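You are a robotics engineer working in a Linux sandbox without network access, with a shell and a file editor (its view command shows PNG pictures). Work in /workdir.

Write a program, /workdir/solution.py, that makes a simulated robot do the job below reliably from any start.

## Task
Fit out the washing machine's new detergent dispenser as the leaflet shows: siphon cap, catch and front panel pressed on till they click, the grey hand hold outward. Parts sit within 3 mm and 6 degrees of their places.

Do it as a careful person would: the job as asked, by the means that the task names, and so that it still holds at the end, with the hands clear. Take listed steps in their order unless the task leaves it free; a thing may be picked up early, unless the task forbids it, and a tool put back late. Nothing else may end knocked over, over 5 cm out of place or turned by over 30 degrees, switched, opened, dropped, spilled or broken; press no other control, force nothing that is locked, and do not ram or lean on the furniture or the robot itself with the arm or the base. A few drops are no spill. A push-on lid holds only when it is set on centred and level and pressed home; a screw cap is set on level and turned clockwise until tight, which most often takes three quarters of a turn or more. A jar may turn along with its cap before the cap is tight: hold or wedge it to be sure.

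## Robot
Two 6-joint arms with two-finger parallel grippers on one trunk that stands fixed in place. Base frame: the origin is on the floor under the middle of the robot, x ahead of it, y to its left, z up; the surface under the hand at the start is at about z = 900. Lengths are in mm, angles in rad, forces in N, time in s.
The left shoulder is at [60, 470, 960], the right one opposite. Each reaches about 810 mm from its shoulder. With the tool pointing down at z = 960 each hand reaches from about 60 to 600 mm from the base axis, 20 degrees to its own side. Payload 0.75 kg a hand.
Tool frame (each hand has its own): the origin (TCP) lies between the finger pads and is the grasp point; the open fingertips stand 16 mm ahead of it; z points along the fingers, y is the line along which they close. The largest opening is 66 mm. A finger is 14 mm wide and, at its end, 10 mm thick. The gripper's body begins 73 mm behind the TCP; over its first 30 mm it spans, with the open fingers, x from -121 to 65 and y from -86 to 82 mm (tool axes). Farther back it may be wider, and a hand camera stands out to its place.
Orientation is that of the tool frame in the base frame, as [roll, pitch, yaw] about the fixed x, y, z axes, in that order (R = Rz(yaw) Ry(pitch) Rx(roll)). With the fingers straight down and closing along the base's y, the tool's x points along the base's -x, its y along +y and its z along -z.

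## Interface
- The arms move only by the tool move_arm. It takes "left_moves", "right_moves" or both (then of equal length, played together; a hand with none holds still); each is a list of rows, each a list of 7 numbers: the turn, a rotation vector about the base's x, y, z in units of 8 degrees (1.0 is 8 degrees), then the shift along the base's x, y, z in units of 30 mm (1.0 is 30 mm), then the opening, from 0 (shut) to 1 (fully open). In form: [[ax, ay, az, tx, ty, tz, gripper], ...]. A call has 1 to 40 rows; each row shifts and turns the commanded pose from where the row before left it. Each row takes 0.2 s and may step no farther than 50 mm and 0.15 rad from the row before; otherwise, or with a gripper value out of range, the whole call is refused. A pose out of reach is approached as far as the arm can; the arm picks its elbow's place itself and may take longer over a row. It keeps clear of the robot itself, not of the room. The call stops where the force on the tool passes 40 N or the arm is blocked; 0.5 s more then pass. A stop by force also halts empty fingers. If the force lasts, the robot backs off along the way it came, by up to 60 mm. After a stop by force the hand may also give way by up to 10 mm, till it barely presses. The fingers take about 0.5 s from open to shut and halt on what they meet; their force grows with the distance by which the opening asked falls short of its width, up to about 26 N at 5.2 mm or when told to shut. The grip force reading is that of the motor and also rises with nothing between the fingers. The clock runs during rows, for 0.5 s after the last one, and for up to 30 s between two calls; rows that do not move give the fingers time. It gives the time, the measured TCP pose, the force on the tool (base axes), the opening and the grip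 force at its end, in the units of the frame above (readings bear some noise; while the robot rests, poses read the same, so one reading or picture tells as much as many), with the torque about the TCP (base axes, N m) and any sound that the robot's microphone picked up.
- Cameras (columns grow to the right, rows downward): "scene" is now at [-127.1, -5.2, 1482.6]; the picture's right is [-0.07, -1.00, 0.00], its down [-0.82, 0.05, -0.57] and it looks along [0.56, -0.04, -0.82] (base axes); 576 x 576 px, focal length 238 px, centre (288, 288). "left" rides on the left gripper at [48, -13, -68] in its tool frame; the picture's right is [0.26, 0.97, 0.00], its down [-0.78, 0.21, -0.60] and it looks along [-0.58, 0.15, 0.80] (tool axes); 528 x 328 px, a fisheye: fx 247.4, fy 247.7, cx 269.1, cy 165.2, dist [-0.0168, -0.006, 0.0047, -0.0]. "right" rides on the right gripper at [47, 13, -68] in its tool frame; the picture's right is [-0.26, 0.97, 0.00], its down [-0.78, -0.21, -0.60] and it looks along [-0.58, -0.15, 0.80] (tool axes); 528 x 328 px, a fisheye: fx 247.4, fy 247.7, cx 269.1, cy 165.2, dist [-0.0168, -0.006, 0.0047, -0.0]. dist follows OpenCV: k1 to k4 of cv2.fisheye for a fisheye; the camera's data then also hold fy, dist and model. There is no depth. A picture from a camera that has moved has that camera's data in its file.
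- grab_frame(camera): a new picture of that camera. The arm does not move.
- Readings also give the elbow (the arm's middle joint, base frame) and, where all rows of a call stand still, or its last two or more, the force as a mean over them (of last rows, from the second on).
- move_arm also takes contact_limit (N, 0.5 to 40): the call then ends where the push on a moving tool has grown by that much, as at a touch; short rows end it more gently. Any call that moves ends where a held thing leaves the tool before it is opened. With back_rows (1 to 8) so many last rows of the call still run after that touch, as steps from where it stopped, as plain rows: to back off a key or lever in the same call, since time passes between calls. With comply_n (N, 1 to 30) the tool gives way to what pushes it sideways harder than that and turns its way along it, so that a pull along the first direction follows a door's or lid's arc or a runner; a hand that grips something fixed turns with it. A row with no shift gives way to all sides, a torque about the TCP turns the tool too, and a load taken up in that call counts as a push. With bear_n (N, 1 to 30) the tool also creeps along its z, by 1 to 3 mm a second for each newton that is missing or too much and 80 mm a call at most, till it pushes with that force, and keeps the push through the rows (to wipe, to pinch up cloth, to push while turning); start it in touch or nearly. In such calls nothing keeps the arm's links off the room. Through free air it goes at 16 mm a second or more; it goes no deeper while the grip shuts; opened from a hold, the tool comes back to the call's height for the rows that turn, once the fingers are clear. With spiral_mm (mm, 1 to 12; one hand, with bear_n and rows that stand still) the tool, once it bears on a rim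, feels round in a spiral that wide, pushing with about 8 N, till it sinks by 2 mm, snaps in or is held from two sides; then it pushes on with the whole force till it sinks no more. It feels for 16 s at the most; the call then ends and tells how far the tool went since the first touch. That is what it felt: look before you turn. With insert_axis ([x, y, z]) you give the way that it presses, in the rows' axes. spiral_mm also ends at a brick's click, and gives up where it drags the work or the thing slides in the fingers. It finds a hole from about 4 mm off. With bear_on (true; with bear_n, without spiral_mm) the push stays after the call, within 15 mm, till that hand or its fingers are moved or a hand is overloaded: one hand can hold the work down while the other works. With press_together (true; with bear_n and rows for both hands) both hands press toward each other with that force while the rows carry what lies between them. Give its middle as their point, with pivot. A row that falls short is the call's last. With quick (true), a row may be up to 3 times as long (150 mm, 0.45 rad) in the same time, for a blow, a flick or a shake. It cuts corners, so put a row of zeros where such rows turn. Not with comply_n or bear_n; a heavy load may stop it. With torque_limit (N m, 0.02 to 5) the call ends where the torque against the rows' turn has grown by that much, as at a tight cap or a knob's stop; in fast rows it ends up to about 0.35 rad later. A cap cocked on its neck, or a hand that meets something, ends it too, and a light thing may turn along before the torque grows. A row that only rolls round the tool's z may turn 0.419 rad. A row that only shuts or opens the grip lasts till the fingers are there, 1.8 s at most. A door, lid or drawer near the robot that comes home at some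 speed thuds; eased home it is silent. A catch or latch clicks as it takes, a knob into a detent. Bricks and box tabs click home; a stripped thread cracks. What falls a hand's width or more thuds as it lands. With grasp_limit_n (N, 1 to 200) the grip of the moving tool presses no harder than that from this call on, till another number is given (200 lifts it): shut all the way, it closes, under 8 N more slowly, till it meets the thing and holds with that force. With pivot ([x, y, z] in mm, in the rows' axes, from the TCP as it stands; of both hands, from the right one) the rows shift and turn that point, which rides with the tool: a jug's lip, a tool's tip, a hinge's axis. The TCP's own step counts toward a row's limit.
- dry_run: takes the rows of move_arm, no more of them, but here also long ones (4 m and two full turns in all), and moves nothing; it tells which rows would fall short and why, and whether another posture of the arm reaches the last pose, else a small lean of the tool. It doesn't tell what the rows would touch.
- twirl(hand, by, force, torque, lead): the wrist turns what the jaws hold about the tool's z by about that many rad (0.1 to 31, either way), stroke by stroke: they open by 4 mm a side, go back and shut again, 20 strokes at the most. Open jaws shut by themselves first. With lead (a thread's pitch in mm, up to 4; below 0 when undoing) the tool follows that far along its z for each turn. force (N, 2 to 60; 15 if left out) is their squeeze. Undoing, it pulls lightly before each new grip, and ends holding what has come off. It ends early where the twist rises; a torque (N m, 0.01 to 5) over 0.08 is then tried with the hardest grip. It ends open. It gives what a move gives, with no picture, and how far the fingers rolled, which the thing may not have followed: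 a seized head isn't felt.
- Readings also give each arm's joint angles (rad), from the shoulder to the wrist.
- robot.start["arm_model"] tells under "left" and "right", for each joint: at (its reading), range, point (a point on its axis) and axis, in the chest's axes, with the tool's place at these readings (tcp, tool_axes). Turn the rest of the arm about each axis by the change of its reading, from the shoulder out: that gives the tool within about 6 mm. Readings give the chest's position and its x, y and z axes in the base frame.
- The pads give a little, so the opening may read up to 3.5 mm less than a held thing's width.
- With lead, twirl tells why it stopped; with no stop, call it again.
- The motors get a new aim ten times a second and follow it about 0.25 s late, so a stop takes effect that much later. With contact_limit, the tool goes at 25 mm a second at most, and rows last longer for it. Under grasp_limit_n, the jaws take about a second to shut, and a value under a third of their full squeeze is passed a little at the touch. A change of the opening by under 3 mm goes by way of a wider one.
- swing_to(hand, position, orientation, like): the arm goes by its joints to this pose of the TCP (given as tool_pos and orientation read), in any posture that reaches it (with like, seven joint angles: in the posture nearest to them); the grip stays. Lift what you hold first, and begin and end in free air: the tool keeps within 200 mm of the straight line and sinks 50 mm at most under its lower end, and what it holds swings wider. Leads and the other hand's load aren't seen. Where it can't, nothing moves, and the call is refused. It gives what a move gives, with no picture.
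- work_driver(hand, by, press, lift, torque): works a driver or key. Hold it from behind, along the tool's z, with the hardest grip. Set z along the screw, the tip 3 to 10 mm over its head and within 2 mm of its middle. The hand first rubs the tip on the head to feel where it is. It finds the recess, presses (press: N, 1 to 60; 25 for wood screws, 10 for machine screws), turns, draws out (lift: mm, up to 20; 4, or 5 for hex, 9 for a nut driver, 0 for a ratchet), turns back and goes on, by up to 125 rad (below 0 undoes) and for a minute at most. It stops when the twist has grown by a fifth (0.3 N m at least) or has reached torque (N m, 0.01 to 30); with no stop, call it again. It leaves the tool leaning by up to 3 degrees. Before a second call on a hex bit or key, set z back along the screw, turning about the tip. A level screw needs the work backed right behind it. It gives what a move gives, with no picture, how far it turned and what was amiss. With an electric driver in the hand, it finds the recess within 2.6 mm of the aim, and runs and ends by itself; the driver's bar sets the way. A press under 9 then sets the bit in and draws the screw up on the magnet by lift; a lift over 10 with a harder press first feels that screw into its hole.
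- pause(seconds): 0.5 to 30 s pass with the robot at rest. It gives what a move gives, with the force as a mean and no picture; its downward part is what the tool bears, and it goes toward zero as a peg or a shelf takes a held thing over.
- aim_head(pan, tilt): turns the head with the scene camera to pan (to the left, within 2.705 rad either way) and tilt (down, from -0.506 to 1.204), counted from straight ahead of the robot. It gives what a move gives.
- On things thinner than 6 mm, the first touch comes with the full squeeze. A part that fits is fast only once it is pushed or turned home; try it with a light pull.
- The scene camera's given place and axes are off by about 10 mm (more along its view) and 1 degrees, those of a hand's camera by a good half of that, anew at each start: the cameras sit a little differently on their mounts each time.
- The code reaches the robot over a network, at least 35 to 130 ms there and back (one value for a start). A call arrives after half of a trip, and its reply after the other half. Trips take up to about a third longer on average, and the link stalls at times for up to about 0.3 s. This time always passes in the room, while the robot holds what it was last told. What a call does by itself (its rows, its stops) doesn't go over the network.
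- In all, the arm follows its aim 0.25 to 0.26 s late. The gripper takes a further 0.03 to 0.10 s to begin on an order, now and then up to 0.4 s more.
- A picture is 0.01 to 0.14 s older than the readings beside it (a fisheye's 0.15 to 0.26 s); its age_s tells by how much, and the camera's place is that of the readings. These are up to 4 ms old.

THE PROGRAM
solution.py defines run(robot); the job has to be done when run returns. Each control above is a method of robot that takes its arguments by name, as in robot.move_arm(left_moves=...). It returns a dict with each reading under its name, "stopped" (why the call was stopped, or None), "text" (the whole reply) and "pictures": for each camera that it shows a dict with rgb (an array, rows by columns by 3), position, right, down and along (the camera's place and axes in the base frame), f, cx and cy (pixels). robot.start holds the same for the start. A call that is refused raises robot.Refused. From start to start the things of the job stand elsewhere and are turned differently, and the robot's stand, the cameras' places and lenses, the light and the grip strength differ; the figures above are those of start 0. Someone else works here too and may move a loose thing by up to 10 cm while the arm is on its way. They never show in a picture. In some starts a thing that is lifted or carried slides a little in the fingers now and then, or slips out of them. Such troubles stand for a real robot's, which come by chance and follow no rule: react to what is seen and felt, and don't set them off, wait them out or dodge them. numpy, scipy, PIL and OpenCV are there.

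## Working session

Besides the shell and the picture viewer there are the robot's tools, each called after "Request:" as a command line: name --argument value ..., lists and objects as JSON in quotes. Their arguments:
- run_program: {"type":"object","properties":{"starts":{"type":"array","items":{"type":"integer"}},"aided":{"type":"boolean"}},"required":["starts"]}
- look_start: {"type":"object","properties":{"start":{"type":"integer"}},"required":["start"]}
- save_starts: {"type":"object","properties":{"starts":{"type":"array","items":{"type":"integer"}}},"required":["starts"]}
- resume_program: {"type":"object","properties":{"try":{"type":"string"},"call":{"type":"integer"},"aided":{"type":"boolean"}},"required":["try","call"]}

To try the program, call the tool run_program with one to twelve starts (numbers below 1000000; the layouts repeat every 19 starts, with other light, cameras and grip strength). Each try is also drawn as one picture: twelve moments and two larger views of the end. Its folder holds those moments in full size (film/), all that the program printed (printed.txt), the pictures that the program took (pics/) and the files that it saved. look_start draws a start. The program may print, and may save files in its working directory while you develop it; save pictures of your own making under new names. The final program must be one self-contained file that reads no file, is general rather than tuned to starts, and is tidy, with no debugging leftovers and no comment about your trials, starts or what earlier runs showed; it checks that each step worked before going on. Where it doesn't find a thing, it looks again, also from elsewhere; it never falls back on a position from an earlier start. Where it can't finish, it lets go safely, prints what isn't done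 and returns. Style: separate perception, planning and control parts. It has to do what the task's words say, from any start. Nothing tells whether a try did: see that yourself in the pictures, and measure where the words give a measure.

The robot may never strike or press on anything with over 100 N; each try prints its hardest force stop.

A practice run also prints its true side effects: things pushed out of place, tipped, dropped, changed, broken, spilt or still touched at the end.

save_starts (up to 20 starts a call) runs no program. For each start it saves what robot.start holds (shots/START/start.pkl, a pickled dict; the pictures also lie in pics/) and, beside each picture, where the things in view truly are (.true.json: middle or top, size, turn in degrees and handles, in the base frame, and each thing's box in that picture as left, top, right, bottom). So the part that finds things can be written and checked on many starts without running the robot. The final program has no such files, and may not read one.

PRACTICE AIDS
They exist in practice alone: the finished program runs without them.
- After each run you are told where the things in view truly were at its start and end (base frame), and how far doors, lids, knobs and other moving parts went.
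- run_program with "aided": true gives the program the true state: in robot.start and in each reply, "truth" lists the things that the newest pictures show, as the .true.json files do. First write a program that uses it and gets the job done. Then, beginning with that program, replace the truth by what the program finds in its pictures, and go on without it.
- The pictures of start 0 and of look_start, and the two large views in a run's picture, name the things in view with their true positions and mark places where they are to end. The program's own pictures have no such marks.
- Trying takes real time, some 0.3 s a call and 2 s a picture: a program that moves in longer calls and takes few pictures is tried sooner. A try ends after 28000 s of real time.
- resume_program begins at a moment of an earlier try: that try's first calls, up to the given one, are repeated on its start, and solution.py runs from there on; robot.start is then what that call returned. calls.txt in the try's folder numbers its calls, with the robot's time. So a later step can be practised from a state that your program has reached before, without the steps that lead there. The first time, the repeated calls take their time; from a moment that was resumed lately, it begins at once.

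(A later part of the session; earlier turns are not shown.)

```bash
cd /workdir && cat src/k_hands.py
```

```text
# =============================================================================
# Control: handling
# =============================================================================
# Where to aim beside the seat at each try: a spiral, from its middle outward.
ENTRY_AIMS = [0.55 * np.sqrt(count) * about(Z, 2.4 * count)[:, 0] for count in range(24)]
ENTRY_HOVER, ENTRY_DEPTH = 4.5, 9.0  # aimed at, over and under the rim of a part's guides
ON_RIM, ENTERED = 3.2, 5.85  # a part that seems to be less deep is on the rim; deeper, it is in
LIGHT_PUSH, FIRST_PUSH = 2.5, 7  # N
HARDEST_PUSHES = (11, 15, 19, 23)  # at the first press, and at each that follows
SAFE_HEIGHT = COUNTER + 110


class Hands:
    """Takes things, and draws them along, sets them down or fits them."""

    def __init__(self, world, arms, eyes):
        self.world, self.arms, self.eyes = world, arms, eyes
        self.way_back = {}  # for each hand, the move that undoes its last pick

    def carry_out(self, move):
        hand, kind = move.hand, move.kind
        self.eyes.park(OTHER[hand])
        with self.clear_on_setback(move):
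            if self.world.held_by(hand) is not kind:
                self.take(move)
                if kind is not DISPENSER:
                    self.way_back[hand] = Move(kind, hand, move.grip, self.world.place(kind))
                    self.arms.rise(hand, HOVER)
                    self.eyes.confirm(hand, kind)
            (self.drag if kind is DISPENSER else self.fit if move.fits else self.set_down)(move)

    def press_again(self, move, hardest):
        """Take a part that stands in its guides, high enough for the fingers to stay clear
        of the dispenser's walls, and press it home."""
        move = replace(move, grip=shifted(move.grip, move.kind.regrip * Z))
        self.eyes.park(OTHER[move.hand])
        with self.clear_on_setback(move):
            self.take(move)
            self.press_home(move, hardest)
            self.let_go(move)

    def put_back(self, hand):
        """Set down what a hand still holds where it came from."""
        if self.world.held_by(hand) in PARTS:
            self.set_down(self.way_back[hand])

    @contextlib.contextmanager
    def clear_on_setback(self, move):
        try:
            yield
        except Setback:
            self.get_clear(move)
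            raise

    def get_clear(self, move):
        """After a setback, raise the hand. It keeps hold of a part, unless that is in its guides."""
        world, arms, hand, kind = self.world, self.arms, move.hand, move.kind
        if arms.has_lost(hand):
            world.forget(kind)
        if world.held_by(hand) is None:
            arms.open_to(hand, max(kind.width + RELEASE, world.opening[hand]))
        elif kind is DISPENSER or move.fits and self._has_entered(move):
            self.let_go(move)
        tool = world.tool(hand)
        rise = SAFE_HEIGHT - tool[2, 3]
        if rise > 0:
            arms.travel(hand, np.array([overhead(hand, tool, height)
                                        for height in (0, min(HOVER, rise), rise)]), pace=15.0)

    def take(self, move):
        """Come down on a thing, looking at it on the way, and shut the fingers on it."""
        world, arms, hand, kind = self.world, self.arms, move.hand, move.kind
        planned = tool = world.place(kind) @ move.grip
        for rise in (75, HOVER):
            self.eyes.go(hand, overhead(hand, tool, rise))
            arms.open_to(hand, kind.width + (RELEASE if world.things[kind].parent else SLACK))
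            self.eyes.confirm(hand, kind)
            tool = world.place(kind) @ move.grip
            if length(step_between(planned, tool) * (1, 1, 1, 100, 100, 100)) > 35:
                raise Setback(f"the {kind} has been moved")
        arms.settle(hand, shifted(tool, 20 * Z), sideways=2.0, height=4.0)
        if not arms.settle(hand, tool, sideways=1.4, height=1.6):
            raise Setback(f"the hand did not get to the {kind}")
        self.eyes.confirm(hand, kind)
        arms.open_to(hand, 0)
        say('closed', world.opening[hand], arms.reply[f'{hand}_gripper_force'])  #DEV
        if abs(world.opening[hand] + 0.7 - kind.width) > min(3, kind.width / 2):
            world.things[kind].seen = 0
            raise Setback(f"the fingers did not close on the {kind}")
        world.attach(kind, hand, move.grip)

    def let_go(self, move):
        """Open the fingers, still pushing lightly so that they lift nothing, and rise."""
        hand, arms = move.hand, self.arms
        arms.push(hand, LIGHT_PUSH if move.fits else 0)
        arms.open_to(hand, move.kind.width + RELEASE)
        self.world.detach(move.kind, move.goal if move.fits else None)
        arms.rise(hand, HOVER)

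    def drag(self, move):
        world, hand = self.world, move.hand
        way = slide(world.place(DISPENSER), move.goal)
        tools = shifted(way @ inverse(world.local(DISPENSER)), -1.5 * Z)
        self.arms.move(hand, tools[1:], pace=12.0, free=False)
        self.let_go(move)
        self.eyes.confirm(hand, DISPENSER)

    def set_down(self, move):
        world, hand, kind = self.world, move.hand, move.kind
        self.eyes.go(hand, overhead(hand, move.goal @ inverse(world.local(kind)), HOVER), pace=25.0)
        self.eyes.confirm(hand, kind)
        tool = move.goal @ inverse(world.local(kind))
        self.arms.settle(hand, shifted(tool, 8 * Z), sideways=3.0, height=2.5)
        self.arms.nod(hand, COUNTER - 4 - world.place(kind)[2, 3])
        self.let_go(move)
        self.eyes.confirm(hand, kind)

    # ---- Fitting
    def _over_seat(self, move, rise):
        """The tool's pose with the held part so far over its seat."""
        return (self.world.place(DISPENSER) @ shifted(move.goal, rise * Z)
                @ inverse(self.world.local(move.kind)))

    def _off_seat(self, move):
        """How far the part is from its seat: sideways, in height and by what angle."""
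        world = self.world
        step = step_between(world.place(DISPENSER) @ move.goal, world.place(move.kind))
        return length(step[:2]), step[2], length(step[3:5] if move.kind is CAP else step[3:])

    def _has_entered(self, move):
        aside, over, _ = self._off_seat(move)
        return aside < 10 and move.kind.entry - over > ENTERED

    def _lower(self, move, depth):
        """Aim the part this deep under the rim of its guides, and give how deep it gets."""
        self.arms.nod(move.hand, move.kind.entry - depth - self._off_seat(move)[1])
        return move.kind.entry - self._off_seat(move)[1]

    def tell(self, move, what):  #DEV
        world = self.world  #DEV
        e = step_between(move.goal, inverse(world.place(DISPENSER)) @ world.place(move.kind)) * K6  #DEV
        say(what, e, 'F', np.array(self.arms.reply[f'{move.hand}_contact_force']), world.opening[move.hand])  #DEV
  #DEV
    def fit(self, move):
        hand, kind = move.hand, move.kind
        self.arms.latched = False
        self.eyes.go(hand, overhead(hand, self._over_seat(move, kind.entry), 35), pace=25.0)
        self.eyes.confirm(hand, kind, DISPENSER)
        if strain(hand, self._over_seat(move, 0), kind.entry + 14) == np.inf:
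            raise Setback(f"the {kind} can't reach its seat as it is held")
        self.arms.settle(hand, self._over_seat(move, kind.entry + 14), sideways=3.0, height=3.0)
        if not any(self.enter(move, aim) for aim in ENTRY_AIMS):
            if kind is not FLAP:  # the others can be stood up again, to be taken anew
                self.get_clear(move)
                self.put_back(hand)
            raise Setback(f"the {kind} does not go in")
        self.press_home(move, HARDEST_PUSHES[0])
        self.let_go(move)

    def enter(self, move, aim):
        """Bring the part just over its guides and lower it into them. If it stops on their
        rim, or only turns in the fingers, lift it off again and give False."""
        world, arms, hand, kind = self.world, self.arms, move.hand, move.kind
        for looks in range(5):
            self.eyes.confirm(hand, kind, DISPENSER)
            level = shifted(self._over_seat(move, kind.entry - 2), aim)
            hover = tool_at(hand, joints_for(hand, level) + nod_step(hand, level, ENTRY_HOVER + 2))
            foot = world.local(kind)[:3, 3]
            if np.less(arms.miss(hand, hover, foot), (1.0 + 0.1 * looks, 2.5, DEG)).all():
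                break
            arms.settle(hand, hover, sideways=0.8, height=2.0, point=foot)
        self.tell(move, 'aligned')  #DEV
        depth = self._lower(move, ENTRY_DEPTH)
        in_doubt = ON_RIM < depth <= ENTERED  # friction may be all that holds it up
        in_doubt and self.tell(move, f'DOUBT {kind}')  #DEV
        stuck = in_doubt and self._lower(move, ENTRY_DEPTH + 4) < depth + 2
        entered = self._has_entered(move) and not stuck
        self.tell(move, f'IN {kind}' if entered else f'JAM {kind}')  #DEV
        world.loosen(DISPENSER, TOUCHED_DOUBT)
        if arms.latched or entered and not world.has_pivoted(self.eyes.picture(hand), kind):
            return True
        self._lower(move, -ENTRY_HOVER)
        return False

    def press_home(self, move, hardest):
        """Slide the part down its guides, and push harder and harder till it is home."""
        world, arms, hand, kind = self.world, self.arms, move.hand, move.kind
        aside = (world.place(kind) - world.place(DISPENSER) @ move.goal)[:3, 3] * (1, 1, 0)
        if not arms.latched:
            arms.move(hand, [shifted(self._over_seat(move, -2), aside)], pace=4.0, free=False)
            self.tell(move, 'down')  #DEV
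        for force in range(FIRST_PUSH, hardest + 1, 4):
            home = arms.latched if kind.clicks else self._off_seat(move)[1] < 1.5
            if home or not arms.push(hand, force):
                break
            self.tell(move, f'push {force}')  #DEV

    def sits_right(self, move):
        """Whether the part that was let go is seen in its seat, and has clicked if it must."""
        world, kind = self.world, move.kind
        seen = self.eyes.sees_in_dispenser(move.hand, kind)
        self.tell(move, f'SEATED {move.kind} {seen} {self.arms.latched}')  #DEV
        if kind.clicks and self.arms.latched:
            return True
        if not seen:
            world.forget(kind)
            raise Setback(f"the {kind} is not in its seat")
        aside, over, angle = self._off_seat(move)
        return not kind.clicks and aside < 3 and over < 3 and angle < 5 * DEG
```

```bash
cd /workdir && cat src/l_job.py src/c_things.py src/h_task.py
```

```text
# =============================================================================
# Control: the job
# =============================================================================
MOST_STEPS, MOST_SETBACKS, LONGEST_TIME = 50, 12, 1800


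class Job:
    """Fits the parts in the leaflet's order, choosing each step from what was last seen."""

    def __init__(self, robot):
        self.world = World(robot.start)
        self.arms = Arms(robot, self.world)
        self.eyes = Eyes(robot, self.world, self.arms)
        self.hands = Hands(self.world, self.arms, self.eyes)
        self.planner, self.move, self.presses = None, None, 0
        self.to_fit, self.unsure = list(PARTS), []

    def work(self):
        self.eyes.draw_back()
        setbacks = 0
        for _ in range(MOST_STEPS):
            if not self.to_fit or setbacks == MOST_SETBACKS or self.world.time > LONGEST_TIME:
                return
            try:
                if not self.step():
                    return
            except Setback as setback:
                setbacks += 1
                say('SETBACK', setback)  #DEV
                print(f"Setback: {setback}.")

    def step(self):
        """Take one step toward fitting the next part; False if there is none to take."""
        if not self.eyes.find_all():
            print("Not found: " + listed(self.world.lost))
            return False
        if self.world.things[self.to_fit[0]].parent is DISPENSER:
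            self.check()
            return True
        self.planner = self.planner or Planner(self.world, self.eyes.counter.edge)
        move = self.planner.next_move(self.eyes.counter, self.to_fit)
        if self.eyes.wary and (move is None or not self.planner.can_take(self.to_fit[0])):
            self.eyes.wary = False
            return True
        if move is None:
            print(f"There is no way to bring the {self.to_fit[0]} to its seat.")
            return False
        say('MOVE', move.kind, move.hand, 'fits' if move.fits else '', move.goal[:2, 3], round(yaw_of(move.goal) / DEG), 'lean', round(np.arccos(-move.grip[2, 2]) / DEG))  #DEV
        print(f"The {move.hand} hand {'fits' if move.fits else 'moves'} the {move.kind}.")
        self.move, self.presses = move, 1
        self.planner.moved[move.kind] += not move.fits
        try:
            self.hands.carry_out(move)
        except Setback:
            self.planner.avoid(move)
            raise
        return True

    def check(self):
        """Go on to the next part if this one is home, or else press it again."""
        self.eyes.wary = True
        if self.hands.sits_right(self.move):
            self.to_fit.pop(0)
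        elif self.presses < len(HARDEST_PUSHES):
            print(f"The {self.move.kind} is pressed again.")
            self.presses += 1
            self.hands.press_again(self.move, HARDEST_PUSHES[self.presses - 1])
        else:
            self.unsure.append(self.to_fit.pop(0))

    def finish(self):
        """Leave the hands empty and clear, and say how far the job got."""
        for action, hand in itertools.product((self.hands.put_back, self.eyes.park), HANDS):
            try:
                action(hand)
            except (Setback, self.arms.robot.Refused) as trouble:
                print(f"While finishing: {trouble}.")
        if self.unsure:
            print("Put in, but perhaps not home: " + listed(self.unsure))
        if self.to_fit:
            print("Not fitted: " + listed(self.to_fit))
        if not self.unsure and not self.to_fit:
            print("All parts are fitted.")


def listed(kinds):
    return ", ".join(kind.name for kind in kinds) + "."


def run(robot):
    job = Job(robot)
    try:
        job.work()
    except Exception as trouble:  # whatever it is, the hands must be left empty and clear
        traceback.print_exc(file=OUT)  #DEV
        print(f"Stopped: {trouble!r}.")
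    job.finish()
# =============================================================================
# Geometry: the things of the job
# =============================================================================
@dataclass(frozen=True, eq=False)
class Kind:
    """What is known of a thing beforehand. Its frame stands on the middle of its foot."""
    name: str
    colour: str
    shape: Shape
    holds: tuple = ()  # places for the pads: x, y, z and the way they close, in degrees from x
    width: float = 0.0  # between the pads
    turns: tuple = (0, 180)  # turns about its z, in degrees, that leave it the same
    seat: tuple = None  # its place in the dispenser's frame
    entry: float = 0.0  # how far over its seat it first meets the dispenser
    clicks: bool = False
    regrip: float = 0.0  # how much higher it may have to be held to be pressed home
    rest: float = 0.0  # how far over the counter it waits

    def __repr__(self):
        return self.name


def _dispenser_shape():
    boxes = [(-92, 118, -70, 70, 0.8, 4, 0), (-118, -91, -50, 50, 0.8, 6, 0)]
    boxes += [(x, x + 3.2, -70, 70, 1, 46, 0.5) for x in (-92, 114.8)]
    boxes += [(-92, 118, y, y + 3.2, 1, 46, 0.5) for y in (-70, -14, 36.9, 66.8)]
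    # Guide ribs for the flap, end ribs and ledges for the cover.
    boxes += [(x, x + 3, y, y + 7, 2, 44.8, 0) for x in (27.8, 35.1) for y in (-68.3, -19.4)]
    boxes += [(x, x + 2.5, y, y + 5, 2, 44.8, 0) for x in (-75.5, 9.2) for y in (-12, 33)]
    boxes += [(-74, 10, y, y + 4.8, 2, 34, 0) for y in (-12, 33.2)]
    # Block and post for the catch, tongue for the panel.
    boxes += [(77, 99, 39, 69, 2, 40, 0), (82, 94, 49.5, 57.5, 30, 51, 1.3),
              (-111, -105, -30, 30, 2, 35.5, 1.1)]
    return Shape(boxes, [(81, 13.4, 5.1, 2, 40.5, 1.7), (81, 13.4, 9.5, 2, 10, 0)], spacing=2.5)


DISPENSER = Kind(
    "dispenser", "white", _dispenser_shape(), turns=(0,), width=3,
    holds=(*((x, -68.5, 38, 90) for x in (-55, -15, 60, 98)), (60, -12.5, 38, 90), (98, -12.5, 38, 90),
           *((x, 68.5, 38, 90) for x in (-55, -5, 45)), (-90.5, -40, 38, 0), (116.5, -40, 38, 0)))
FLAP = Kind(
    "flap", "blue",
    Shape([(-1.6, 1.6, -25.8, 25.8, 0, 40.2, 0.3), (-4.9, 4.9, -13.7, 13.7, 39.7, 60, 1.6)]),
    holds=((0, 0, 45, 0),), width=10, seat=(33, -40.3, 4), entry=42, rest=6)
CAP = Kind(
    "siphon cap", "blue",
    Shape(cylinders=[(0, 0, 9.6, 0, 52.3, 3)]),
    holds=((0, 0, 38, 0),), width=18.7, turns=tuple(range(0, 360, 30)),
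    seat=(81, 13.5, 10), entry=30.5, clicks=True, regrip=4)
COVER = Kind(
    "cover", "purple",
    Shape([(-40.2, 40.2, -23.3, 23.3, 0, 4.3, 0.3), (-15.2, 15.2, -5, 5, 1, 27.7, 1.5)]),
    holds=((0, 0, 15, 90),), width=10, seat=(-32, 13.4, 34), entry=12)
CATCH = Kind(
    "catch", "green",
    Shape([(-10, 10, -8.3, 8.3, 0, 18.3, 0.3), (-17, 17, -8.2, 8.2, 18, 22.4, 1)]),
    holds=((0, 0, 14, 90),), width=17, seat=(88, 53.5, 40), entry=11, clicks=True, regrip=3.5)
PANEL = Kind(
    "front panel", "white",
    Shape([(-9.5, 9.5, -80, 80, 0, 67.7, 0.7), (-16.5, -8, -49, 49, 44, 60, 2.5)], spacing=2.5),
    holds=((-3.5, 0, 45, 0),), width=26, turns=(0,),
    seat=(-108, 0, 6), entry=29.5, clicks=True, regrip=9)
STAND = Kind(
    "flap stand", "white",
    Shape([(-22, 22, -35, 35, 0, 6, 0.5), (2, 5, -29, 29, 1, 22, 0.3), (-5, -2, -29, 29, 1, 22, 0.3)]))
PARTS = (FLAP, CAP, COVER, CATCH, PANEL)  # in the leaflet's order
KINDS = (DISPENSER, PANEL, COVER, CATCH, CAP, FLAP)  # the plainest to see first


# =============================================================================
# Planning: grips and moves
# =============================================================================
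# The dispenser stands where only one hand reaches it, and most parts where only the other
# does. So it is drawn along the counter to a bench: a place where the parts can be fitted.
# Parts that are in the way, or that can't be taken as they must be held, are set down
# elsewhere first. Costs are counted in such extra moves.
LEANS = np.array([0, 12, -12, 24, -24, 36, -36, 48, -48]) * DEG
HOVER = 32.0  # a hand comes straight down from this far over a grip
SLACK, RELEASE = 20.0, 10.0  # how much wider than a thing the fingers open, before and after
TOUCH_MARGIN, DRAG_MARGIN, ELBOW_ROOM = 5.0, 15.0, 40.0
DRAG_ERROR, MOST_DRAGS = 6.0, 8
UNREACHED = 6.0


@dataclass
class Move:
    """A hand takes a thing and brings it to a goal."""
    kind: Kind
    hand: str
    grip: np.ndarray  # the tool's pose in the thing's frame
    goal: np.ndarray  # the thing's pose on the counter, or in the dispenser's frame if it fits
    fits: bool = False


@functools.cache
def grips_on(kind):
    """Tool poses in a thing's frame, by grip and by its like turns, and a cost for each grip."""
    tools, costs = [], []
    flips = (0,) if 180 in kind.turns else (0, 180)
    for (*point, closing), flip, lean in itertools.product(kind.holds, flips, LEANS):
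        rotation = about(Z, (closing - 90 + flip) * DEG) @ about(Y, lean) @ DOWN
        tools.append(pose(rotation=about(Z, np.array(kind.turns) * DEG))
                     @ pose(point - rotation @ PAD, rotation))
        costs.append(0.3 * lean ** 2 + (kind is DISPENSER) * 0.002 * np.hypot(*point[:2]))
    return np.array(tools), np.array(costs)[:, None]


def strain(hand, tools, rise=HOVER):
    """The cost of working at tool poses and rise over them: high with the arm stretched."""
    joints = joints_for(hand, np.stack([tools, shifted(tools, rise * Z)]))
    room, elbow = room_in(joints).min(0), joints[..., 2].min(0)
    return np.where(room > 0.08, (0.62 / elbow) ** 5 + 0.01 / (room + 0.01), np.inf)


def grip_costs(kind, hand, places, rise=HOVER):
    """The cost of each grip and turn on a thing at each of some places."""
    tools, costs = grips_on(kind)
    total = np.full((len(places), *tools.shape[:2]), np.inf)
    near = length(places[:, :3, 3] - SHOULDER[hand]) < 700 + kind.shape.radius
    total[near] = costs + strain(hand, places[near, None, None] @ tools, rise)
    return total


@functools.cache
def seat_hindrance(kind):
    """Infinite for the grips and turns with which a part can't be left in its seat."""
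    tools = pose(kind.seat + kind.regrip * Z) @ grips_on(kind)[0]
    balls = carried(tools, hand_balls(kind.width + RELEASE))
    gaps = [gaps_to(DISPENSER, pose(), balls), balls[..., 2] - balls[..., 3] - 10]
    gaps += [gaps_to(part, pose(part.seat), balls) for part in PARTS[:PARTS.index(kind) + 1]]
    return np.where(np.min(gaps, axis=(0, -1)) > 2, 0, np.inf)


def places_on_counter(kind, edge, depth, ys, yaws):
    """A grid of places where a thing stands safely behind the counter's edge."""
    places = on_counter(*np.meshgrid(edge + np.arange(45, depth, 25), ys, np.array(yaws) * DEG))
    places = places.reshape(-1, 4, 4)
    return places[apply(places, kind.shape.corners)[..., 0].min(1) > edge + 12]


def slide(start, ends, count=13):
    """The poses on the way from a place on the counter to one or many others."""
    share = np.linspace(0, 1, count)
    x, y = (start[i, 3] + (ends[..., i, 3, None] - start[i, 3]) * share for i in (0, 1))
    return on_counter(x, y, yaw_of(start) + wrapped(yaw_of(ends) - yaw_of(start))[..., None] * share)


def floor_gap(kind, places, points):
    """How far the nearest of some points stays from a thing's footprint at each place."""
    local = apply(inverse(places), points)[..., :2]
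    return length(local - np.clip(local, *kind.shape.bounds[:, :2])).min(-1)


def footprint(kind, places):
    """Points all round a thing's footprint at one place or many."""
    low, high = kind.shape.bounds[:, :2]
    xs, ys = (np.linspace(a, b, 2 + int((b - a) / 25)) for a, b in zip(low, high))
    ring = [(x, y, 5) for x in xs for y in ys if x in xs[[0, -1]] or y in ys[[0, -1]]]
    return apply(places, ring)


class Planner:
    """Chooses the next move from where everything stands now."""

    def __init__(self, world, edge):
        self.world, self.edge = world, edge
        self.benches = places_on_counter(DISPENSER, edge, 200, range(-360, 300, 30), range(0, 360, 15))
        self.bench_seats = {}
        for kind, hand in itertools.product(PARTS, HANDS):
            astray = DRAG_ERROR * unit((self.benches[:, :3, 3] - SHOULDER[hand]) * (1, 1, 0))
            self.bench_seats[kind, hand] = self.seat_costs(
                kind, hand, shifted(self.benches, astray)).min(-1)
        self.spots, self.moved = {}, dict.fromkeys(KINDS, 0)
        self.mishaps = {(kind, hand): np.zeros(grips_on(kind)[0].shape[:2])
                        for kind in KINDS for hand in HANDS}

    @staticmethod
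    def seat_costs(kind, hand, benches):
        costs = grip_costs(kind, hand, benches @ pose(kind.seat), kind.entry + 15)
        return 2 * costs + seat_hindrance(kind)

    def _clear_seat_costs(self, kind, hand, bench):
        """The cost of each grip and turn at a part's seat, with the clutter round that bench."""
        tools = bench @ pose(kind.seat) @ grips_on(kind)[0]
        return self.seat_costs(kind, hand, bench[None])[0] + self._hindrance(
            None, hand, tools, kind.width + RELEASE, (DISPENSER, STAND, *PARTS))[0]

    def _detour(self, kind):
        """The cost of setting a part down on its way to its seat; it grows if that recurs."""
        return 1.2 + 0.5 * max(0, self.moved[kind] - 2)

    def next_move(self, counter, parts):
        """A move toward fitting these parts in turn, or None if there is none."""
        self.parts = parts
        self.obstacles = {hand: Obstacles(self.world, counter, hand, other_arm=False)
                          for hand in HANDS}
        self.takes = {(kind, hand): self._take_costs(kind, hand)
                      for kind in (DISPENSER, *parts) for hand in HANDS}
        moves = (self._first_move(bench, drag) for bench, drag in self._best_benches())
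        return next((move for move in itertools.islice(moves, 30) if move), None)

    def can_take(self, kind):
        return min(self.takes[kind, hand].min() for hand in HANDS) < np.inf

    def avoid(self, move):
        """Make a grip with which a move failed dearer, and a little that hand as well."""
        same = np.abs(grips_on(move.kind)[0] - move.grip).sum((-1, -2)) < 1e-6
        self.mishaps[move.kind, move.hand] += 0.05 + 0.2 * same

    # ---- Taking
    def _hindrance(self, kind, hand, tools, opening, without=()):
        """What other things cost a hand at these tool poses, and how near each comes."""
        balls = arm_balls(hand, joints_for(hand, tools), hand_balls(opening))
        gaps = self.obstacles[hand].gaps(balls)
        gaps = {other: gap for other, gap in gaps.items() if other not in without}
        cost = 0
        for other, gap in gaps.items():
            if other is kind or other == "counter":
                cost += np.where(gap < 2, np.inf, 0)
            else:
                cost += np.where(gap < TOUCH_MARGIN, 1.5 if other in self.parts else np.inf,
                                 0.3 * ramp(-gap, -20, -TOUCH_MARGIN))
        return cost, gaps

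    def _take_costs(self, kind, hand):
        """The cost of each grip and turn; a hand that holds something has only the one it has."""
        world, grips = self.world, grips_on(kind)[0]
        if world.things[kind].parent in HANDS or world.held_by(hand):
            apart = np.abs(grips @ world.local(kind) - np.eye(4))[..., :3, :3].sum((-1, -2))
            return np.where((apart == apart.min()) & (world.held_by(hand) is kind), 0, np.inf)
        place = world.place(kind)
        costs = grip_costs(kind, hand, place[None])[0] + self.mishaps[kind, hand]
        reached = np.isfinite(costs)
        costs[reached] += self._hindrance(kind, hand, place @ grips_on(kind)[0][reached],
                                          kind.width + SLACK)[0]
        return costs

    def _unless_blocked(self, move, keep_free, bench, waiting):
        """The move itself, or one that clears away a part that the hand would touch."""
        kind, tool = move.kind, self.world.place(move.kind) @ move.grip
        gaps = self._hindrance(kind, move.hand, tool, kind.width + SLACK, (kind,))[1]
        blockers = [other for other in self.parts if gaps.get(other, np.inf) < TOUCH_MARGIN]
        if not blockers or self.world.held_by(move.hand):
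            return move
        hand = carried(tool, hand_balls(kind.width + SLACK))[:, :3]
        keep_free = np.vstack([keep_free, hand[hand[:, 2] < COUNTER + 110]])
        return self._set_aside(blockers[0], keep_free, bench, (*waiting, kind))

    # ---- The bench
    def _outlook(self, kind, benches, seats):
        """What it will cost to fit a part at each bench, given the costs at its seat."""
        takes = {hand: self.takes[kind, hand].min(-1) for hand in HANDS}
        seat = apply(benches, kind.seat)
        options = [UNREACHED + length(seat - self.world.place(kind)[:3, 3]) / 200]
        for hand in HANDS:
            options.append((takes[hand] + seats[hand]).min(-1))
            if kind is not FLAP:
                take = min(takes[hand].min(), 1.3 + takes[OTHER[hand]].min())
                options.append(self._detour(kind) + take + seats[hand].min(-1))
        return np.min(options, axis=0)

    def _best_benches(self):
        """Benches with the drag that leads there (None: it stands there), the cheapest first."""
        here = self.world.place(DISPENSER)
        stay = sum(self._outlook(kind, here[None], {
            hand: self._clear_seat_costs(kind, hand, here)[None].min(-1) for hand in HANDS})[0]
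            for kind in self.parts)
        costs = sum(self._outlook(kind, self.benches, {
            hand: self.bench_seats[kind, hand] for hand in HANDS}) for kind in self.parts)
        far = (length(self.benches[:, :3, 3] - here[:3, 3])
               + 150 * np.abs(wrapped(yaw_of(self.benches) - yaw_of(here))))
        worth = (far > 3 * DRAG_ERROR) & (self.moved[DISPENSER] < MOST_DRAGS)
        costs += np.where(worth, 0.8 + 0.3 * self.moved[DISPENSER] + 0.001 * far, np.inf)
        for kind, gap in self._swept(self.benches).items():
            costs += np.where(gap < 0, 1.1 if kind in self.parts else np.inf,
                              0.3 * ramp(-gap, -20, 0))
        checked = [(stay, here, None)]
        for index in np.argsort(costs):
            while checked and checked[0][0] <= costs[index]:
                yield checked.pop(0)[1:]
            if costs[index] == np.inf:
                return
            cost, drag = self._drag(self.benches[index])
            if drag:
                checked.append((costs[index] + cost, drag.goal, drag))
                checked.sort(key=lambda option: option[0])

    def _swept(self, benches):
        """The room to spare between each obstacle and the dispenser on its way to benches."""
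        obstacles, ways = self.obstacles["left"], slide(self.world.place(DISPENSER), benches)
        ring = footprint(DISPENSER, ways)
        gaps = {kind: floor_gap(DISPENSER, ways, footprint(kind, obstacles.things[kind]))
                for kind in (STAND, *self.parts) if self.world.things[kind].parent is None}
        gaps["clutter"] = obstacles.counter.distance(ring).min(-1)
        gaps["edge"] = ring[..., 0].min(-1) - self.edge + 25
        margins = np.linspace(0, 4 * DRAG_MARGIN, ways.shape[-3])
        return {obstacle: (gap - np.minimum(np.maximum(gap[..., :1] - 3, margins),
                                            DRAG_MARGIN))[..., 1:].min(-1)
                for obstacle, gap in gaps.items()}

    def _drag(self, bench):
        """The cost of the best grip for drawing the dispenser to a bench, and that move."""
        best, grips = (np.inf, None), grips_on(DISPENSER)[0][:, 0]
        way = slide(self.world.place(DISPENSER), bench, 7)
        for hand in HANDS:
            costs = self.takes[DISPENSER, hand][:, 0].copy()
            usable = np.isfinite(costs)
            costs[usable] += strain(hand, bench @ grips[usable])
            for index in np.argsort(costs)[:6]:
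                if costs[index] >= best[0]:
                    break
                tools = way @ grips[index]
                cost = costs[index] + strain(hand, tools[1:-1], 0).max() / 2 + self._hindrance(
                    None, hand, tools, DISPENSER.width + SLACK, (DISPENSER, *PARTS))[0].max()
                if cost < best[0] and np.abs(np.diff(joints_for(hand, tools)[:, 5])).max() < 2:
                    best = cost, Move(DISPENSER, hand, grips[index], bench)
        return best

    def _first_move(self, bench, drag):
        way = slide(self.world.place(DISPENSER), bench)
        keep_free = footprint(DISPENSER, way).reshape(-1, 3)
        if drag is None:
            return self._toward_seat(self.parts[0], keep_free, bench)
        blockers = [kind for kind, gap in self._swept(bench).items() if gap < 0]
        if not blockers:
            return self._unless_blocked(drag, keep_free, bench, ())
        moves = (self._set_aside(kind, keep_free, bench) for kind in blockers)
        return next((move for move in moves if move), None)

    # ---- The parts
    def _toward_seat(self, kind, keep_free, bench):
        """Fit a part, or else set it down where it can be taken as its seat needs."""
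        best, grips = (np.inf, None), grips_on(kind)[0]
        for hand in HANDS:
            seats, takes = self._clear_seat_costs(kind, hand, bench), self.takes[kind, hand]
            costs = takes[:, :, None] + seats[:, None]
            grip, taken, left = np.unravel_index(costs.argmin(), costs.shape)
            if costs.min() < best[0]:
                goal = pose(kind.seat) @ grips[grip, left] @ inverse(grips[grip, taken])
                best = costs.min(), Move(kind, hand, grips[grip, taken], goal, fits=True)
        if best[0] > 1.5:
            under = min(best[0] - self._detour(kind), UNREACHED)
            move = self._set_aside(kind, keep_free, bench, under=under)
            if move:
                return move
        return best[1] and self._unless_blocked(best[1], keep_free, bench, ())

    def _spots(self, kind):
        """Places to set a part down, and the cost of each hand's grips there."""
        if kind not in self.spots:
            spots = places_on_counter(kind, self.edge, 280, range(-780, 400, 30),
                                      range(0, 360 // len(kind.turns), 30))
            self.spots[kind] = spots, {hand: grip_costs(kind, hand, spots) for hand in HANDS}
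        return self.spots[kind]

    def _set_aside(self, kind, keep_free, bench, waiting=(), under=np.inf):
        """A move of a part to a free place from which it is cheap to fit, or None."""
        if kind in waiting or kind is FLAP:  # the flap can't stand without its stand
            return None
        (spots, grip_cost), grips = self._spots(kind), grips_on(kind)[0]
        obstacles = self.obstacles["left"]
        later = np.min([(grip_cost[hand].min(-1)
                         + self._clear_seat_costs(kind, hand, bench).min(-1)).min(-1)
                        for hand in HANDS], axis=0)
        taken = np.vstack([keep_free] + [footprint(other, place) for other, place
                                         in obstacles.things.items() if other is not kind])
        room = np.minimum(floor_gap(kind, spots, taken),
                          obstacles.counter.distance(footprint(kind, spots)).min(-1))
        room[floor_gap(DISPENSER, bench, spots[:, None, :3, 3]) < 1] = 0
        costs = np.minimum(later, UNREACHED)
        costs += np.where(room < 25, np.inf, ramp(-room, -ELBOW_ROOM, -25))
        costs += 0.001 * length(spots[:, :3, 3] - self.world.place(kind)[:3, 3])
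        costs = np.array([costs[:, None] + self.takes[kind, hand].min(-1) + grip_cost[hand].min(-1)
                          for hand in HANDS])
        for index in np.argsort(costs, axis=None)[:200]:
            side, spot, grip = np.unravel_index(index, costs.shape)
            if not costs[side, spot, grip] < under:
                break
            hand = HANDS[side]
            tool = spots[spot] @ grips[grip, grip_cost[hand][spot, grip].argmin()]
            if self._hindrance(None, hand, tool, kind.width + SLACK, (kind,))[0] < 1:
                held = grips[grip, self.takes[kind, hand][grip].argmin()]
                move = Move(kind, hand, held, tool @ inverse(held))
                return self._unless_blocked(move, keep_free, bench, waiting)
        return None
```

```bash
cd /workdir && cat src/i_arms.py src/j_skills.py src/g_motion.py
```

```text
# =============================================================================
# Control: the arms
# =============================================================================
FRICTION = np.array([2.6, 17.5, 6.3, 2.1, 3.1, 3.7]) * 1e-3  # how far each joint trails its command
DEAD_BAND = np.array([1, 4, 2.5, 2, 2, 5]) * 1e-3  # a joint that is off by less is left alone
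STIFFNESS = np.array([60, 135, 230, 20, 45, 10]) * 1e3  # N mm for each rad
MOST_SAG = 0.05
BEARS_WEIGHT = np.array([0, 1, 1, 0, 0, 0])  # the shoulder and the elbow
ROW_SHIFT, ROW_TURN, MOST_ROWS = 30.0, 8 * DEG, 40


class Setback(Exception):
    """A step did not go as planned; the job goes on from a fresh look."""


class Arms:
    """Moves the soft arms, commanding each joint ahead by what its friction will hold back."""

    def __init__(self, robot, world):
        self.robot, self.world = robot, world
        self.command = dict(world.reading)
        self.sag = {hand: np.zeros(6) for hand in HANDS}
        self.grip = {hand: min(1.0, world.opening[hand] / FULLY_OPEN) for hand in HANDS}
        self.latched = False  # the last that was heard of a part was its click, not a pop

    def joints(self, hand):
        return joints_for(hand, self.world.reading[hand])

    def has_lost(self, hand):
        """Whether the fingers have shut further than the thing that they held allows."""
        kind = self.world.held_by(hand)
        return kind is not None and self.grip[hand] == 0 and self.world.opening[hand] < kind.width / 2

    def _call(self, hand, steps):
        rows = [[*map(float, np.r_[step[3:] / ROW_TURN, step[:3] / ROW_SHIFT]), self.grip[hand]]
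                for step in steps]
        reply = self.robot.move_arm(**{f"{hand}_moves": rows})
        self.reply = reply  #DEV
        self.world.feel(reply)
        for sound in re.findall(r"snap|click|pop", "".join(re.findall(r"heard:.*", reply["text"]))):
            self.latched = sound != "pop"
        went = not reply["stopped"] and "out of reach" not in reply["text"]
        if went:
            self.command[hand] = functools.reduce(nudged, steps, self.command[hand])
        elif reply["stopped"]:
            self.command[hand] = self.world.reading[hand]
            self.sag[hand] = self.sag[hand] * BEARS_WEIGHT
        else:
            self.command[hand] = tool_at(hand, self.joints(hand) + self.sag[hand])
        if self.has_lost(hand):
            raise Setback(f"the {self.world.held_by(hand)} has slipped out")
        return went

    def drive(self, hand, aims, pace):
        """Command these joint angles in turn, at so many mm a row; False if it was stopped."""
        start, steps = joints_for(hand, self.command[hand]), []
        for aim in aims:
            tools = tool_at(hand, np.linspace(start, aim, 9))
            longest = np.max([(length(step[:3]) / pace, length(step[3:]) / min(0.13, pace / 150))
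                              for step in map(step_between, tools, tools[1:])])
            tools = tool_at(hand, np.linspace(start, aim, 2 + int(8 * longest)))
            steps += map(step_between, tools, tools[1:])
            start = aim
        steps.append(np.zeros(6))
        return all(self._call(hand, steps[first:first + MOST_ROWS])
                   for first in range(0, len(steps), MOST_ROWS))

    def follow(self, hand, way, pace=35.0, free=True):
        """Go through joint angles, given as the arm reads them. In free air, what the arm
        then misses is put down to its sag."""
        start = now = self.joints(hand)
        if room_in(np.array(way)).min() < min(room_in(start), 0) - 0.15:
            raise Setback(f"the {hand} hand can't reach there")
        sag, aims = self.sag[hand], []
        lead = np.clip(joints_for(hand, self.command[hand]) - now - sag, -FRICTION, FRICTION)
        for joints in way:
            goes = np.abs(joints - now) > DEAD_BAND
            lead = np.where(goes, FRICTION * np.sign(joints - now), lead)
            now = np.where(goes, joints, now)
            aims.append(now + lead + sag)
        if not self.drive(hand, aims, pace):
            raise Setback(f"the {hand} hand was stopped")
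        if free:
            missed = (now - self.joints(hand)) * (now != start)
            share = 0.3 + 0.7 * ramp(np.abs(missed), 0.005, 0.015)
            self.sag[hand] = np.clip(sag + share * missed, -MOST_SAG, MOST_SAG)

    def travel(self, hand, way, pace=35.0):
        """Go along a planned way of true joint angles. More sag than the arm can have
        means that the command is not where it was thought to be."""
        self.follow(hand, way[1:] - self.world.belief["joints", hand], pace)
        excess = self.sag[hand] - np.clip(self.sag[hand], -0.6 * MOST_SAG, 0.6 * MOST_SAG)
        self.command[hand] = tool_at(hand, joints_for(hand, self.command[hand]) - excess)
        self.sag[hand] -= excess

    def move(self, hand, tools, pace=15.0, free=True):
        """Bring the tool truly through these poses, on straight lines."""
        start, way = self.world.tool(hand), []
        for tool in tools:
            way += list(between(start, tool, 2 + int(length(tool[:3, 3] - start[:3, 3]) / 20))[1:])
            start = tool
        self.follow(hand, [joints_for(hand, self.world.reading_for(hand, tool)) for tool in way],
                    pace, free)

    def rise(self, hand, height):
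        self.move(hand, [shifted(self.world.tool(hand), height * Z)], pace=8.0)

    def miss(self, hand, goal, point=PAD):
        """How far a point that rides with the tool is from its goal, sideways and in height,
        and by what angle the tool is off."""
        tool = self.world.tool(hand)
        shift = apply(tool, point) - apply(goal, point)
        return length(shift[:2]), abs(shift[2]), length(step_between(goal, tool)[3:])

    def settle(self, hand, goal, sideways, height, point=PAD, tries=8):
        """Move to a pose and correct till the tool rests there; False if it stays well off."""
        for _ in range(tries):
            if np.less(self.miss(hand, goal, point), (sideways, height, DEG)).all():
                return True
            self.move(hand, [goal], pace=10.0)
        return np.less(self.miss(hand, goal, point), (sideways + 2.5, height + 2, 2 * DEG)).all()

    def nod(self, hand, rise):
        """Raise or lower the tool by the shoulder alone. Friction holds the other joints
        still, so it strays less than in any other move, and it meets things softly."""
        step = nod_step(hand, self.world.tool(hand), rise)
        aim = self.joints(hand) + self.sag[hand] + step + FRICTION * np.sign(step)
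        if not self.drive(hand, [aim], pace=6.0):
            raise Setback(f"the {hand} hand was stopped")

    def push(self, hand, force):
        """Command each joint so far beyond where it is that the tool pushes down with this
        force; False if it was stopped."""
        joints = self.joints(hand)
        bend = -force * jacobian(hand, joints)[2] / STIFFNESS
        lead = bend + FRICTION * np.tanh(bend / FRICTION)
        return self.drive(hand, [joints + self.sag[hand] + lead], pace=8.0)

    def open_to(self, hand, opening):
        grip = float(np.clip(opening / FULLY_OPEN, 0, 1))
        if grip != self.grip[hand]:
            self.grip[hand] = grip
            self._call(hand, [np.zeros(6)] * 3)


# =============================================================================
# Control: looking
# =============================================================================
class Eyes:
    """Takes the pictures, and moves arms and head for them."""

    def __init__(self, robot, world, arms):
        self.robot, self.world, self.arms = robot, world, arms
        self.overview, self.overview_is_new = None, False
        self.counter, self.wary = None, True

    def picture(self, camera):
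        return self.world.develop(camera, self.robot.grab_frame(camera=camera)["pictures"][camera])

    def obstacles(self, hand, **options):
        return Obstacles(self.world, self.counter, hand, **options)

    def go(self, hand, joints, pace=35.0):
        """Travel to true joint angles by a clear way."""
        way = find_way(self.obstacles(hand), joints_for(hand, self.world.tool(hand)), joints)
        if way is None:
            raise Setback(f"the {hand} hand found no clear way")
        self.arms.travel(hand, way, pace)

    def park(self, hand):
        goal = parked(hand, self.arms.joints(hand))
        if length(goal - self.arms.joints(hand)) > 0.15:
            self.go(hand, goal)

    def draw_back(self):
        """Draw both arms straight back from where they start, and face the counter."""
        for hand in HANDS:
            self.world.develop(hand, self.robot.start["pictures"][hand])
        for hand in HANDS:
            joints = self.arms.joints(hand)
            self.arms.follow(hand, [drawn_in(hand, joints), parked(hand, joints)])
        self.world.feel(self.robot.aim_head(pan=0.0, tilt=0.85))

    def look_over(self):
        """Look for what is missing with the head's camera, and map the counter."""
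        if self.counter is not None:
            for hand in HANDS:
                self.park(hand)
        world, self.overview, self.overview_is_new = self.world, self.picture("scene"), True
        for kind in KINDS:
            if kind in world.lost:
                world.find(self.overview, kind, world.lost[kind])
        self.map_counter()

    def map_counter(self):
        self.counter = Counter(self.world, self.overview, self.wary)

    def look(self, hand):
        """Take a picture with a hand and update every loose thing that it shows."""
        world, picture = self.world, self.picture(hand)
        for kind in KINDS:
            if kind in world.lost:
                world.find(picture, kind, world.lost[kind])
            elif world.things[kind].parent is None and world.in_sight(picture, kind) > 0.5:
                world.locate(picture, kind)

    def confirm(self, hand, *kinds):
        """Look closely at things that should be about where they are believed to be."""
        world, picture = self.world, self.picture(hand)
        for kind in kinds:
            if not world.track(picture, kind):
                world.things[kind].seen = 0
                raise Setback(f"the {kind} is not where it was")

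    def sees_in_dispenser(self, hand, kind):
        """Whether a part is about in its seat, as seen from here or else from further off."""
        world = self.world
        for rises in (None, (55, 70), (35, 50)):
            if rises:
                hand = self.face(apply(world.place(kind), kind.shape.balls[:, :3]), (170, 220), rises)
            if hand:
                picture, spot = self.picture(hand), world.locate if rises else world.track
                if spot(picture, DISPENSER) and world.track(picture, kind):
                    return True
        return False

    def face(self, points, distances, rises, margin=40):
        """Turn the nearer hand's camera on these points and give that hand, if it can get there."""
        hand = min(HANDS, key=lambda hand: length(points.mean(0) - SHOULDER[hand]))
        way = find_view(self.world, self.obstacles(hand), points, distances, rises, margin)
        if way is None:
            self.park(OTHER[hand])
            way = find_view(self.world, self.obstacles(hand), points, distances, rises, margin)
        if way is None:
            return None
        self.arms.travel(hand, way)
        return hand

    def view(self, *aim, **options):
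        hand = self.face(*aim, **options)
        if hand:
            self.look(hand)

    def survey(self):
        """Look closely at every thing that was not yet seen so where it now stands."""
        world = self.world
        rough = {kind: world.place(kind) for kind, thing in world.things.items()
                 if kind in KINDS and kind not in world.lost and not (thing.seen or thing.parent)}
        for kind in rough:
            for rises in ((55, 65), (40, 75), (30, 45)):
                if not world.things[kind].seen:
                    self.view(apply(world.place(kind), kind.shape.balls[:, :3]), (200, 240, 280), rises)
            if not world.things[kind].seen:
                world.forget(kind)
        if rough and self.overview_is_new:
            world.adjust_scene(self.overview, rough)
        self.overview_is_new = False
        self.map_counter()

    def sweep(self, y):
        """Look from high up at a strip of the counter."""
        xs = self.counter.edge + np.array([60, 260])
        self.view(np.array([(x, y + aside, COUNTER) for x in xs for aside in (-80, 80)]),
                  (300, 350), (55, 70), margin=70)

    def find_all(self):
        """See to it that the place of every thing is known; False if one can't be found."""
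        sweeps = [functools.partial(self.sweep, y) for y in range(250, -800, -200)]
        for search in (self.look_over, self.look_over, *sweeps):
            if self.overview is not None:
                self.survey()
            if not self.world.lost:
                return True
            search()
        return False


# =============================================================================
# Planning: free room, ways and viewpoints
# =============================================================================
ARM_MARGIN = 25.0
WAY_MARGIN, LEAST_MARGIN = 22.0, 4.0  # wanted and needed on a way


def gaps_to(kind, place, balls):
    """How far each ball stays from a thing at a place."""
    points, radii = apply(inverse(place), balls[..., :3]), balls[..., 3]
    distance = length(points - np.clip(points, *kind.shape.bounds))
    near = distance - radii < 20
    distance[near] = kind.shape.distance(points[near])
    return distance - radii


class Obstacles:
    """All that a hand must keep clear of, as it stands now."""

    def __init__(self, world, counter, hand, without=(), other_arm=True):
        self.counter, self.hand = counter, hand
        self.held = [kind for kind, thing in world.things.items() if thing.parent == hand]
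        self.things = {kind: world.place(kind) for kind in world.things
                       if kind not in (*self.held, *without)}
        self.tool_balls = np.vstack([hand_balls(world.opening[hand])] + [
            carried(world.local(kind), kind.shape.balls) for kind in self.held])
        other = OTHER[hand]
        self.arm = np.zeros((0, 4))
        if other_arm:
            self.keep_from(other, world.tool(other), world.opening[other])

    def keep_from(self, hand, tool, opening):
        self.arm = np.vstack([self.arm, arm_balls(hand, joints_for(hand, tool), hand_balls(opening))])

    def gaps(self, balls):
        """For each obstacle, how far sets of balls stay from it."""
        middles, radii = balls[..., :3], balls[..., 3]
        over = np.maximum(middles[..., 2] - COUNTER, self.counter.edge - 30 - middles[..., 0])
        gaps = {"counter": over - radii,
                "clutter": self.counter.distance(middles) - radii - self.counter.margin}
        gaps.update({kind: gaps_to(kind, place, balls) for kind, place in self.things.items()})
        if len(self.arm):
            apart = length(middles[..., None, :] - self.arm[:, :3]) - self.arm[:, 3]
            gaps["arm"] = apart.min(-1) - radii - ARM_MARGIN
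        return {obstacle: gap.min(-1) for obstacle, gap in gaps.items()}

    def clearance(self, joints):
        """How far the arm and its load stay from everything, for each set of joint angles."""
        return np.min(list(self.gaps(arm_balls(self.hand, joints, self.tool_balls)).values()), 0)


def drawn_in(hand, joints, radius=110.0, height=1120.0):
    """The arm drawn back near its shoulder, with the same swing and roll and the tool down."""
    tool = pose(SHOULDER[hand] * (1, 1, 0) + about(Z, joints[0]) @ (radius, 0, height),
                about(Z, joints[0]) @ DOWN)
    return np.r_[joints_for(hand, tool)[:5], joints[5]]


def parked(hand, joints):
    return drawn_in(hand, np.r_[-0.35 if hand == "right" else 0, 0, 0, 0, 0, joints[5]])


def overhead(hand, tool, rise):
    """Joint angles with the tool so much higher, and nearer to the shoulder if it must be."""
    inward = unit((SHOULDER[hand] - tool[:3, 3]) * (1, 1, 0))
    joints = joints_for(hand, shifted(tool, rise * Z + np.arange(0, 120, 10)[:, None] * inward))
    return joints[np.argmax(joints[:, 2] > min(0.9, joints_for(hand, tool)[2]) - 0.05)]


def joint_distance(start, end):
    return length((end - start) * (1, 1, 1, 0.4, 0.4, 0.2))


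def joint_line(start, end):
    return np.linspace(start, end, 2 + int(joint_distance(start, end) / 0.04))


def stops_near(hand, joints):
    """Joint angles worth passing through on the way from or to these."""
    tool = tool_at(hand, joints)
    stops = [joints_for(hand, shifted(tool, rise * Z)) for rise in (35, 80)]
    stops += [joints + lift * np.array([0, -1, 0.4, 0, 0.3, 0]) for lift in (0.15, 0.4)]
    stops += [drawn_in(hand, joints, radius) for radius in (110, 220, 330)]
    swings = np.array([0, -0.3, 0.3])[:, None, None] * np.eye(6)[0]
    return (stops + swings).reshape(-1, 6)


def find_way(obstacles, start, goal):
    """Corners of a short way in joint space from start to goal that keeps as well clear of
    everything as it can, or None if each way would touch something."""
    hand, ends = obstacles.hand, np.array([start, goal])
    at_ends = obstacles.clearance(ends)
    least = min(LEAST_MARGIN, at_ends.min() - 3)
    stops = np.vstack([stops_near(hand, end) for end in ends])
    stops = np.vstack([ends, stops[(room_in(stops) > -0.05) & (obstacles.clearance(stops) > least)]])
    costs = 0.1 + joint_distance(stops[:, None], stops)
    checked = set()
    while True:
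        before = dijkstra(costs, indices=0, return_predecessors=True)[1]
        if before[1] < 0:
            return None
        way = [1]
        while way[0]:
            way.insert(0, before[way[0]])
        legs = set(zip(way, way[1:])) - checked
        if not legs:
            return stops[way]
        checked |= legs
        for leg in legs:
            line = joint_line(*stops[list(leg)])
            room = obstacles.clearance(line)
            wanted = np.minimum((at_ends + 60 * joint_distance(line[:, None], ends)).min(1), WAY_MARGIN)
            tight = 0.005 * (np.maximum(wanted - room, 0) ** 2).sum()
            costs[leg] += tight if room.min() > least else np.inf


def viewpoints(world, hand, target, distances, rises):
    """Tool poses in reach from which a hand's camera has the target in view."""
    bearing, rise, distance, lean, aside = (a.ravel() for a in np.meshgrid(
        np.arange(-180, 180, 15) * DEG, np.array(rises) * DEG, distances,
        np.array([-20, 0, 20, 40, 60]) * DEG, np.array([-25, 0, 25]) * DEG))
    sight = (about(Z, bearing) @ about(Y, rise))[..., 0]
    rotation = about(Z, bearing + aside) @ about(Y, -lean) @ DOWN
    eyes = target - sight * distance[:, None]
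    tools = pose(eyes - rotation @ world.mount[hand][:3, 3], rotation)
    seen = apply(inverse(tools @ world.mount[hand]), target)
    off_middle = length(seen[:, :2] / seen[:, 2:] / (0.7, 0.4))
    room = room_in(joints_for(hand, tools))
    keep = (room > 0.1) & (seen[:, 2] > 0) & (off_middle < 1)
    return tools[keep], (0.3 * off_middle ** 2 + 0.03 / room)[keep]


def find_view(world, obstacles, points, distances, rises, margin):
    """The way to a clear pose from which a hand sees these points best, or None."""
    hand = obstacles.hand
    start = joints_for(hand, world.tool(hand))
    tools, costs = viewpoints(world, hand, points.mean(0), distances, rises)
    joints = joints_for(hand, tools)
    eyes = apply(tools, world.mount[hand][:3, 3])
    costs += 0.1 * length(joints - start)
    clear = np.flatnonzero(obstacles.clearance(joints) > margin)
    best = clear[np.argsort(costs[clear])][:60]
    for index in best:
        costs[index] += 4 * world.hidden(hand, eyes[index], points, None, tools[index]).mean()
    ways = (find_way(obstacles, start, joints[index]) for index in best[np.argsort(costs[best])][:6])
    return next((way for way in ways if way is not None), None)
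```

```bash
cd /workdir && ls -d */ | head -30; ls runs 2>/dev/null | tail -25; for d in $(ls -d */033_start* 2>/dev/null); do echo "$d: $(grep -h -E 'pressed again|Setback' $d/printed.txt | tr '\n' '|' | cut -c1-300)"; done; sed -n 1,131p src/b_robot.py | grep -n -A28 "def hand_balls"; grep -n "PAD" src/b_robot.py
```

```text
dev/
old/
pics/
runs/
shots/
src/
start0/
view/
029_start58
029_start59
029_start60
029_start61
030_start58
031_start54
031_start55
031_start57
031_start59
031_start60
031_start62
031_start63
031_start64
032_start62
032_start63
033_start65
033_start66
033_start67
033_start68
033_start69
033_start70
033_start71
033_start72
033_start73
033_start74
runs/033_start65: Setback: the dispenser is not where it was.|Setback: the flap is not in its seat.|
runs/033_start66: The catch is pressed again.|The front panel is pressed again.|
runs/033_start67: Setback: the catch is not where it was.|The catch is pressed again.|
runs/033_start68: Setback: the cover is not where it was.|Setback: the cover is not where it was.|The catch is pressed again.|Setback: the front panel is not in its seat.|Setback: the front panel is not where it was.|Setback: the front panel is not where it was.|Setback: the front panel is not where it was.|Setback: 
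runs/033_start69: The front panel is pressed again.|
runs/033_start70: The catch is pressed again.|The front panel is pressed again.|
runs/033_start71: Setback: the front panel is not in its seat.|
runs/033_start72: The catch is pressed again.|The front panel is pressed again.|
runs/033_start73: Setback: the catch is not where it was.|The catch is pressed again.|
runs/033_start74: Setback: the dispenser is not where it was.|The catch is pressed again.|
103:def hand_balls(opening):
104-    """Balls (x, y, z, radius) that fill a hand, in its tool frame."""
105-    balls = []
106-    for z, radius in ((11, 5), (3, 5), (-5, 6), (-14, 7), (-26, 9), (-40, 12), (-58, 14)):
107-        front, back = max(7, 4.85 + 0.22 * (16 - z)), min(-7, -4.85 - 0.35 * (16 - z))
108-        y = opening / 2 + max(radius, 2.3 + 0.41 * (16 - max(z, -42)) - radius * 0.9)
109-        balls += [(x + TIP_X, side * y, z, radius) for side in (-1, 1)
110-                  for x in np.linspace(back + radius, front - radius, 2)]
111-    balls += [(x, y, -92, 22) for x in (-24, 12) for y in np.linspace(-68, 68, 5)]
112-    balls += [(46, 0, -90, 22), (-62, 0, -108, 28), (-98, 0, -108, 28)]
113-    balls += [(0, 0, z, 44) for z in (-135, -170, -205)]
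114-    return np.array(balls, float)
115-
116-
117-def carried(frame, balls):
118-    """Balls (x, y, z, radius) carried by one frame or by many."""
119-    middles = apply(frame, balls[:, :3])
120-    return np.concatenate([middles, balls[:, 3:] + 0 * middles[..., :1]], -1)
121-
122-
123-def arm_balls(hand, joints, tool_balls):
124-    """Balls that fill an arm and what its tool carries, for each set of joint angles."""
125-    tool, elbow, wrist = chain(hand, joints)
126-    links = np.stack([a + (b - a) * share for a, b in ((SHOULDER[hand], elbow), (elbow, wrist))
127-                      for share in (0.3, 0.45, 0.6, 0.8, 1.0)], -2)
128-    links = np.concatenate([links, np.full(links.shape[:-1] + (1,), 42.0)], -1)
129-    return np.concatenate([carried(tool, tool_balls), links], -2)
130-
131-
13:PAD = np.array([2.0, 0.0, 9.0])  # where the fingers hold, in the tool frame
```

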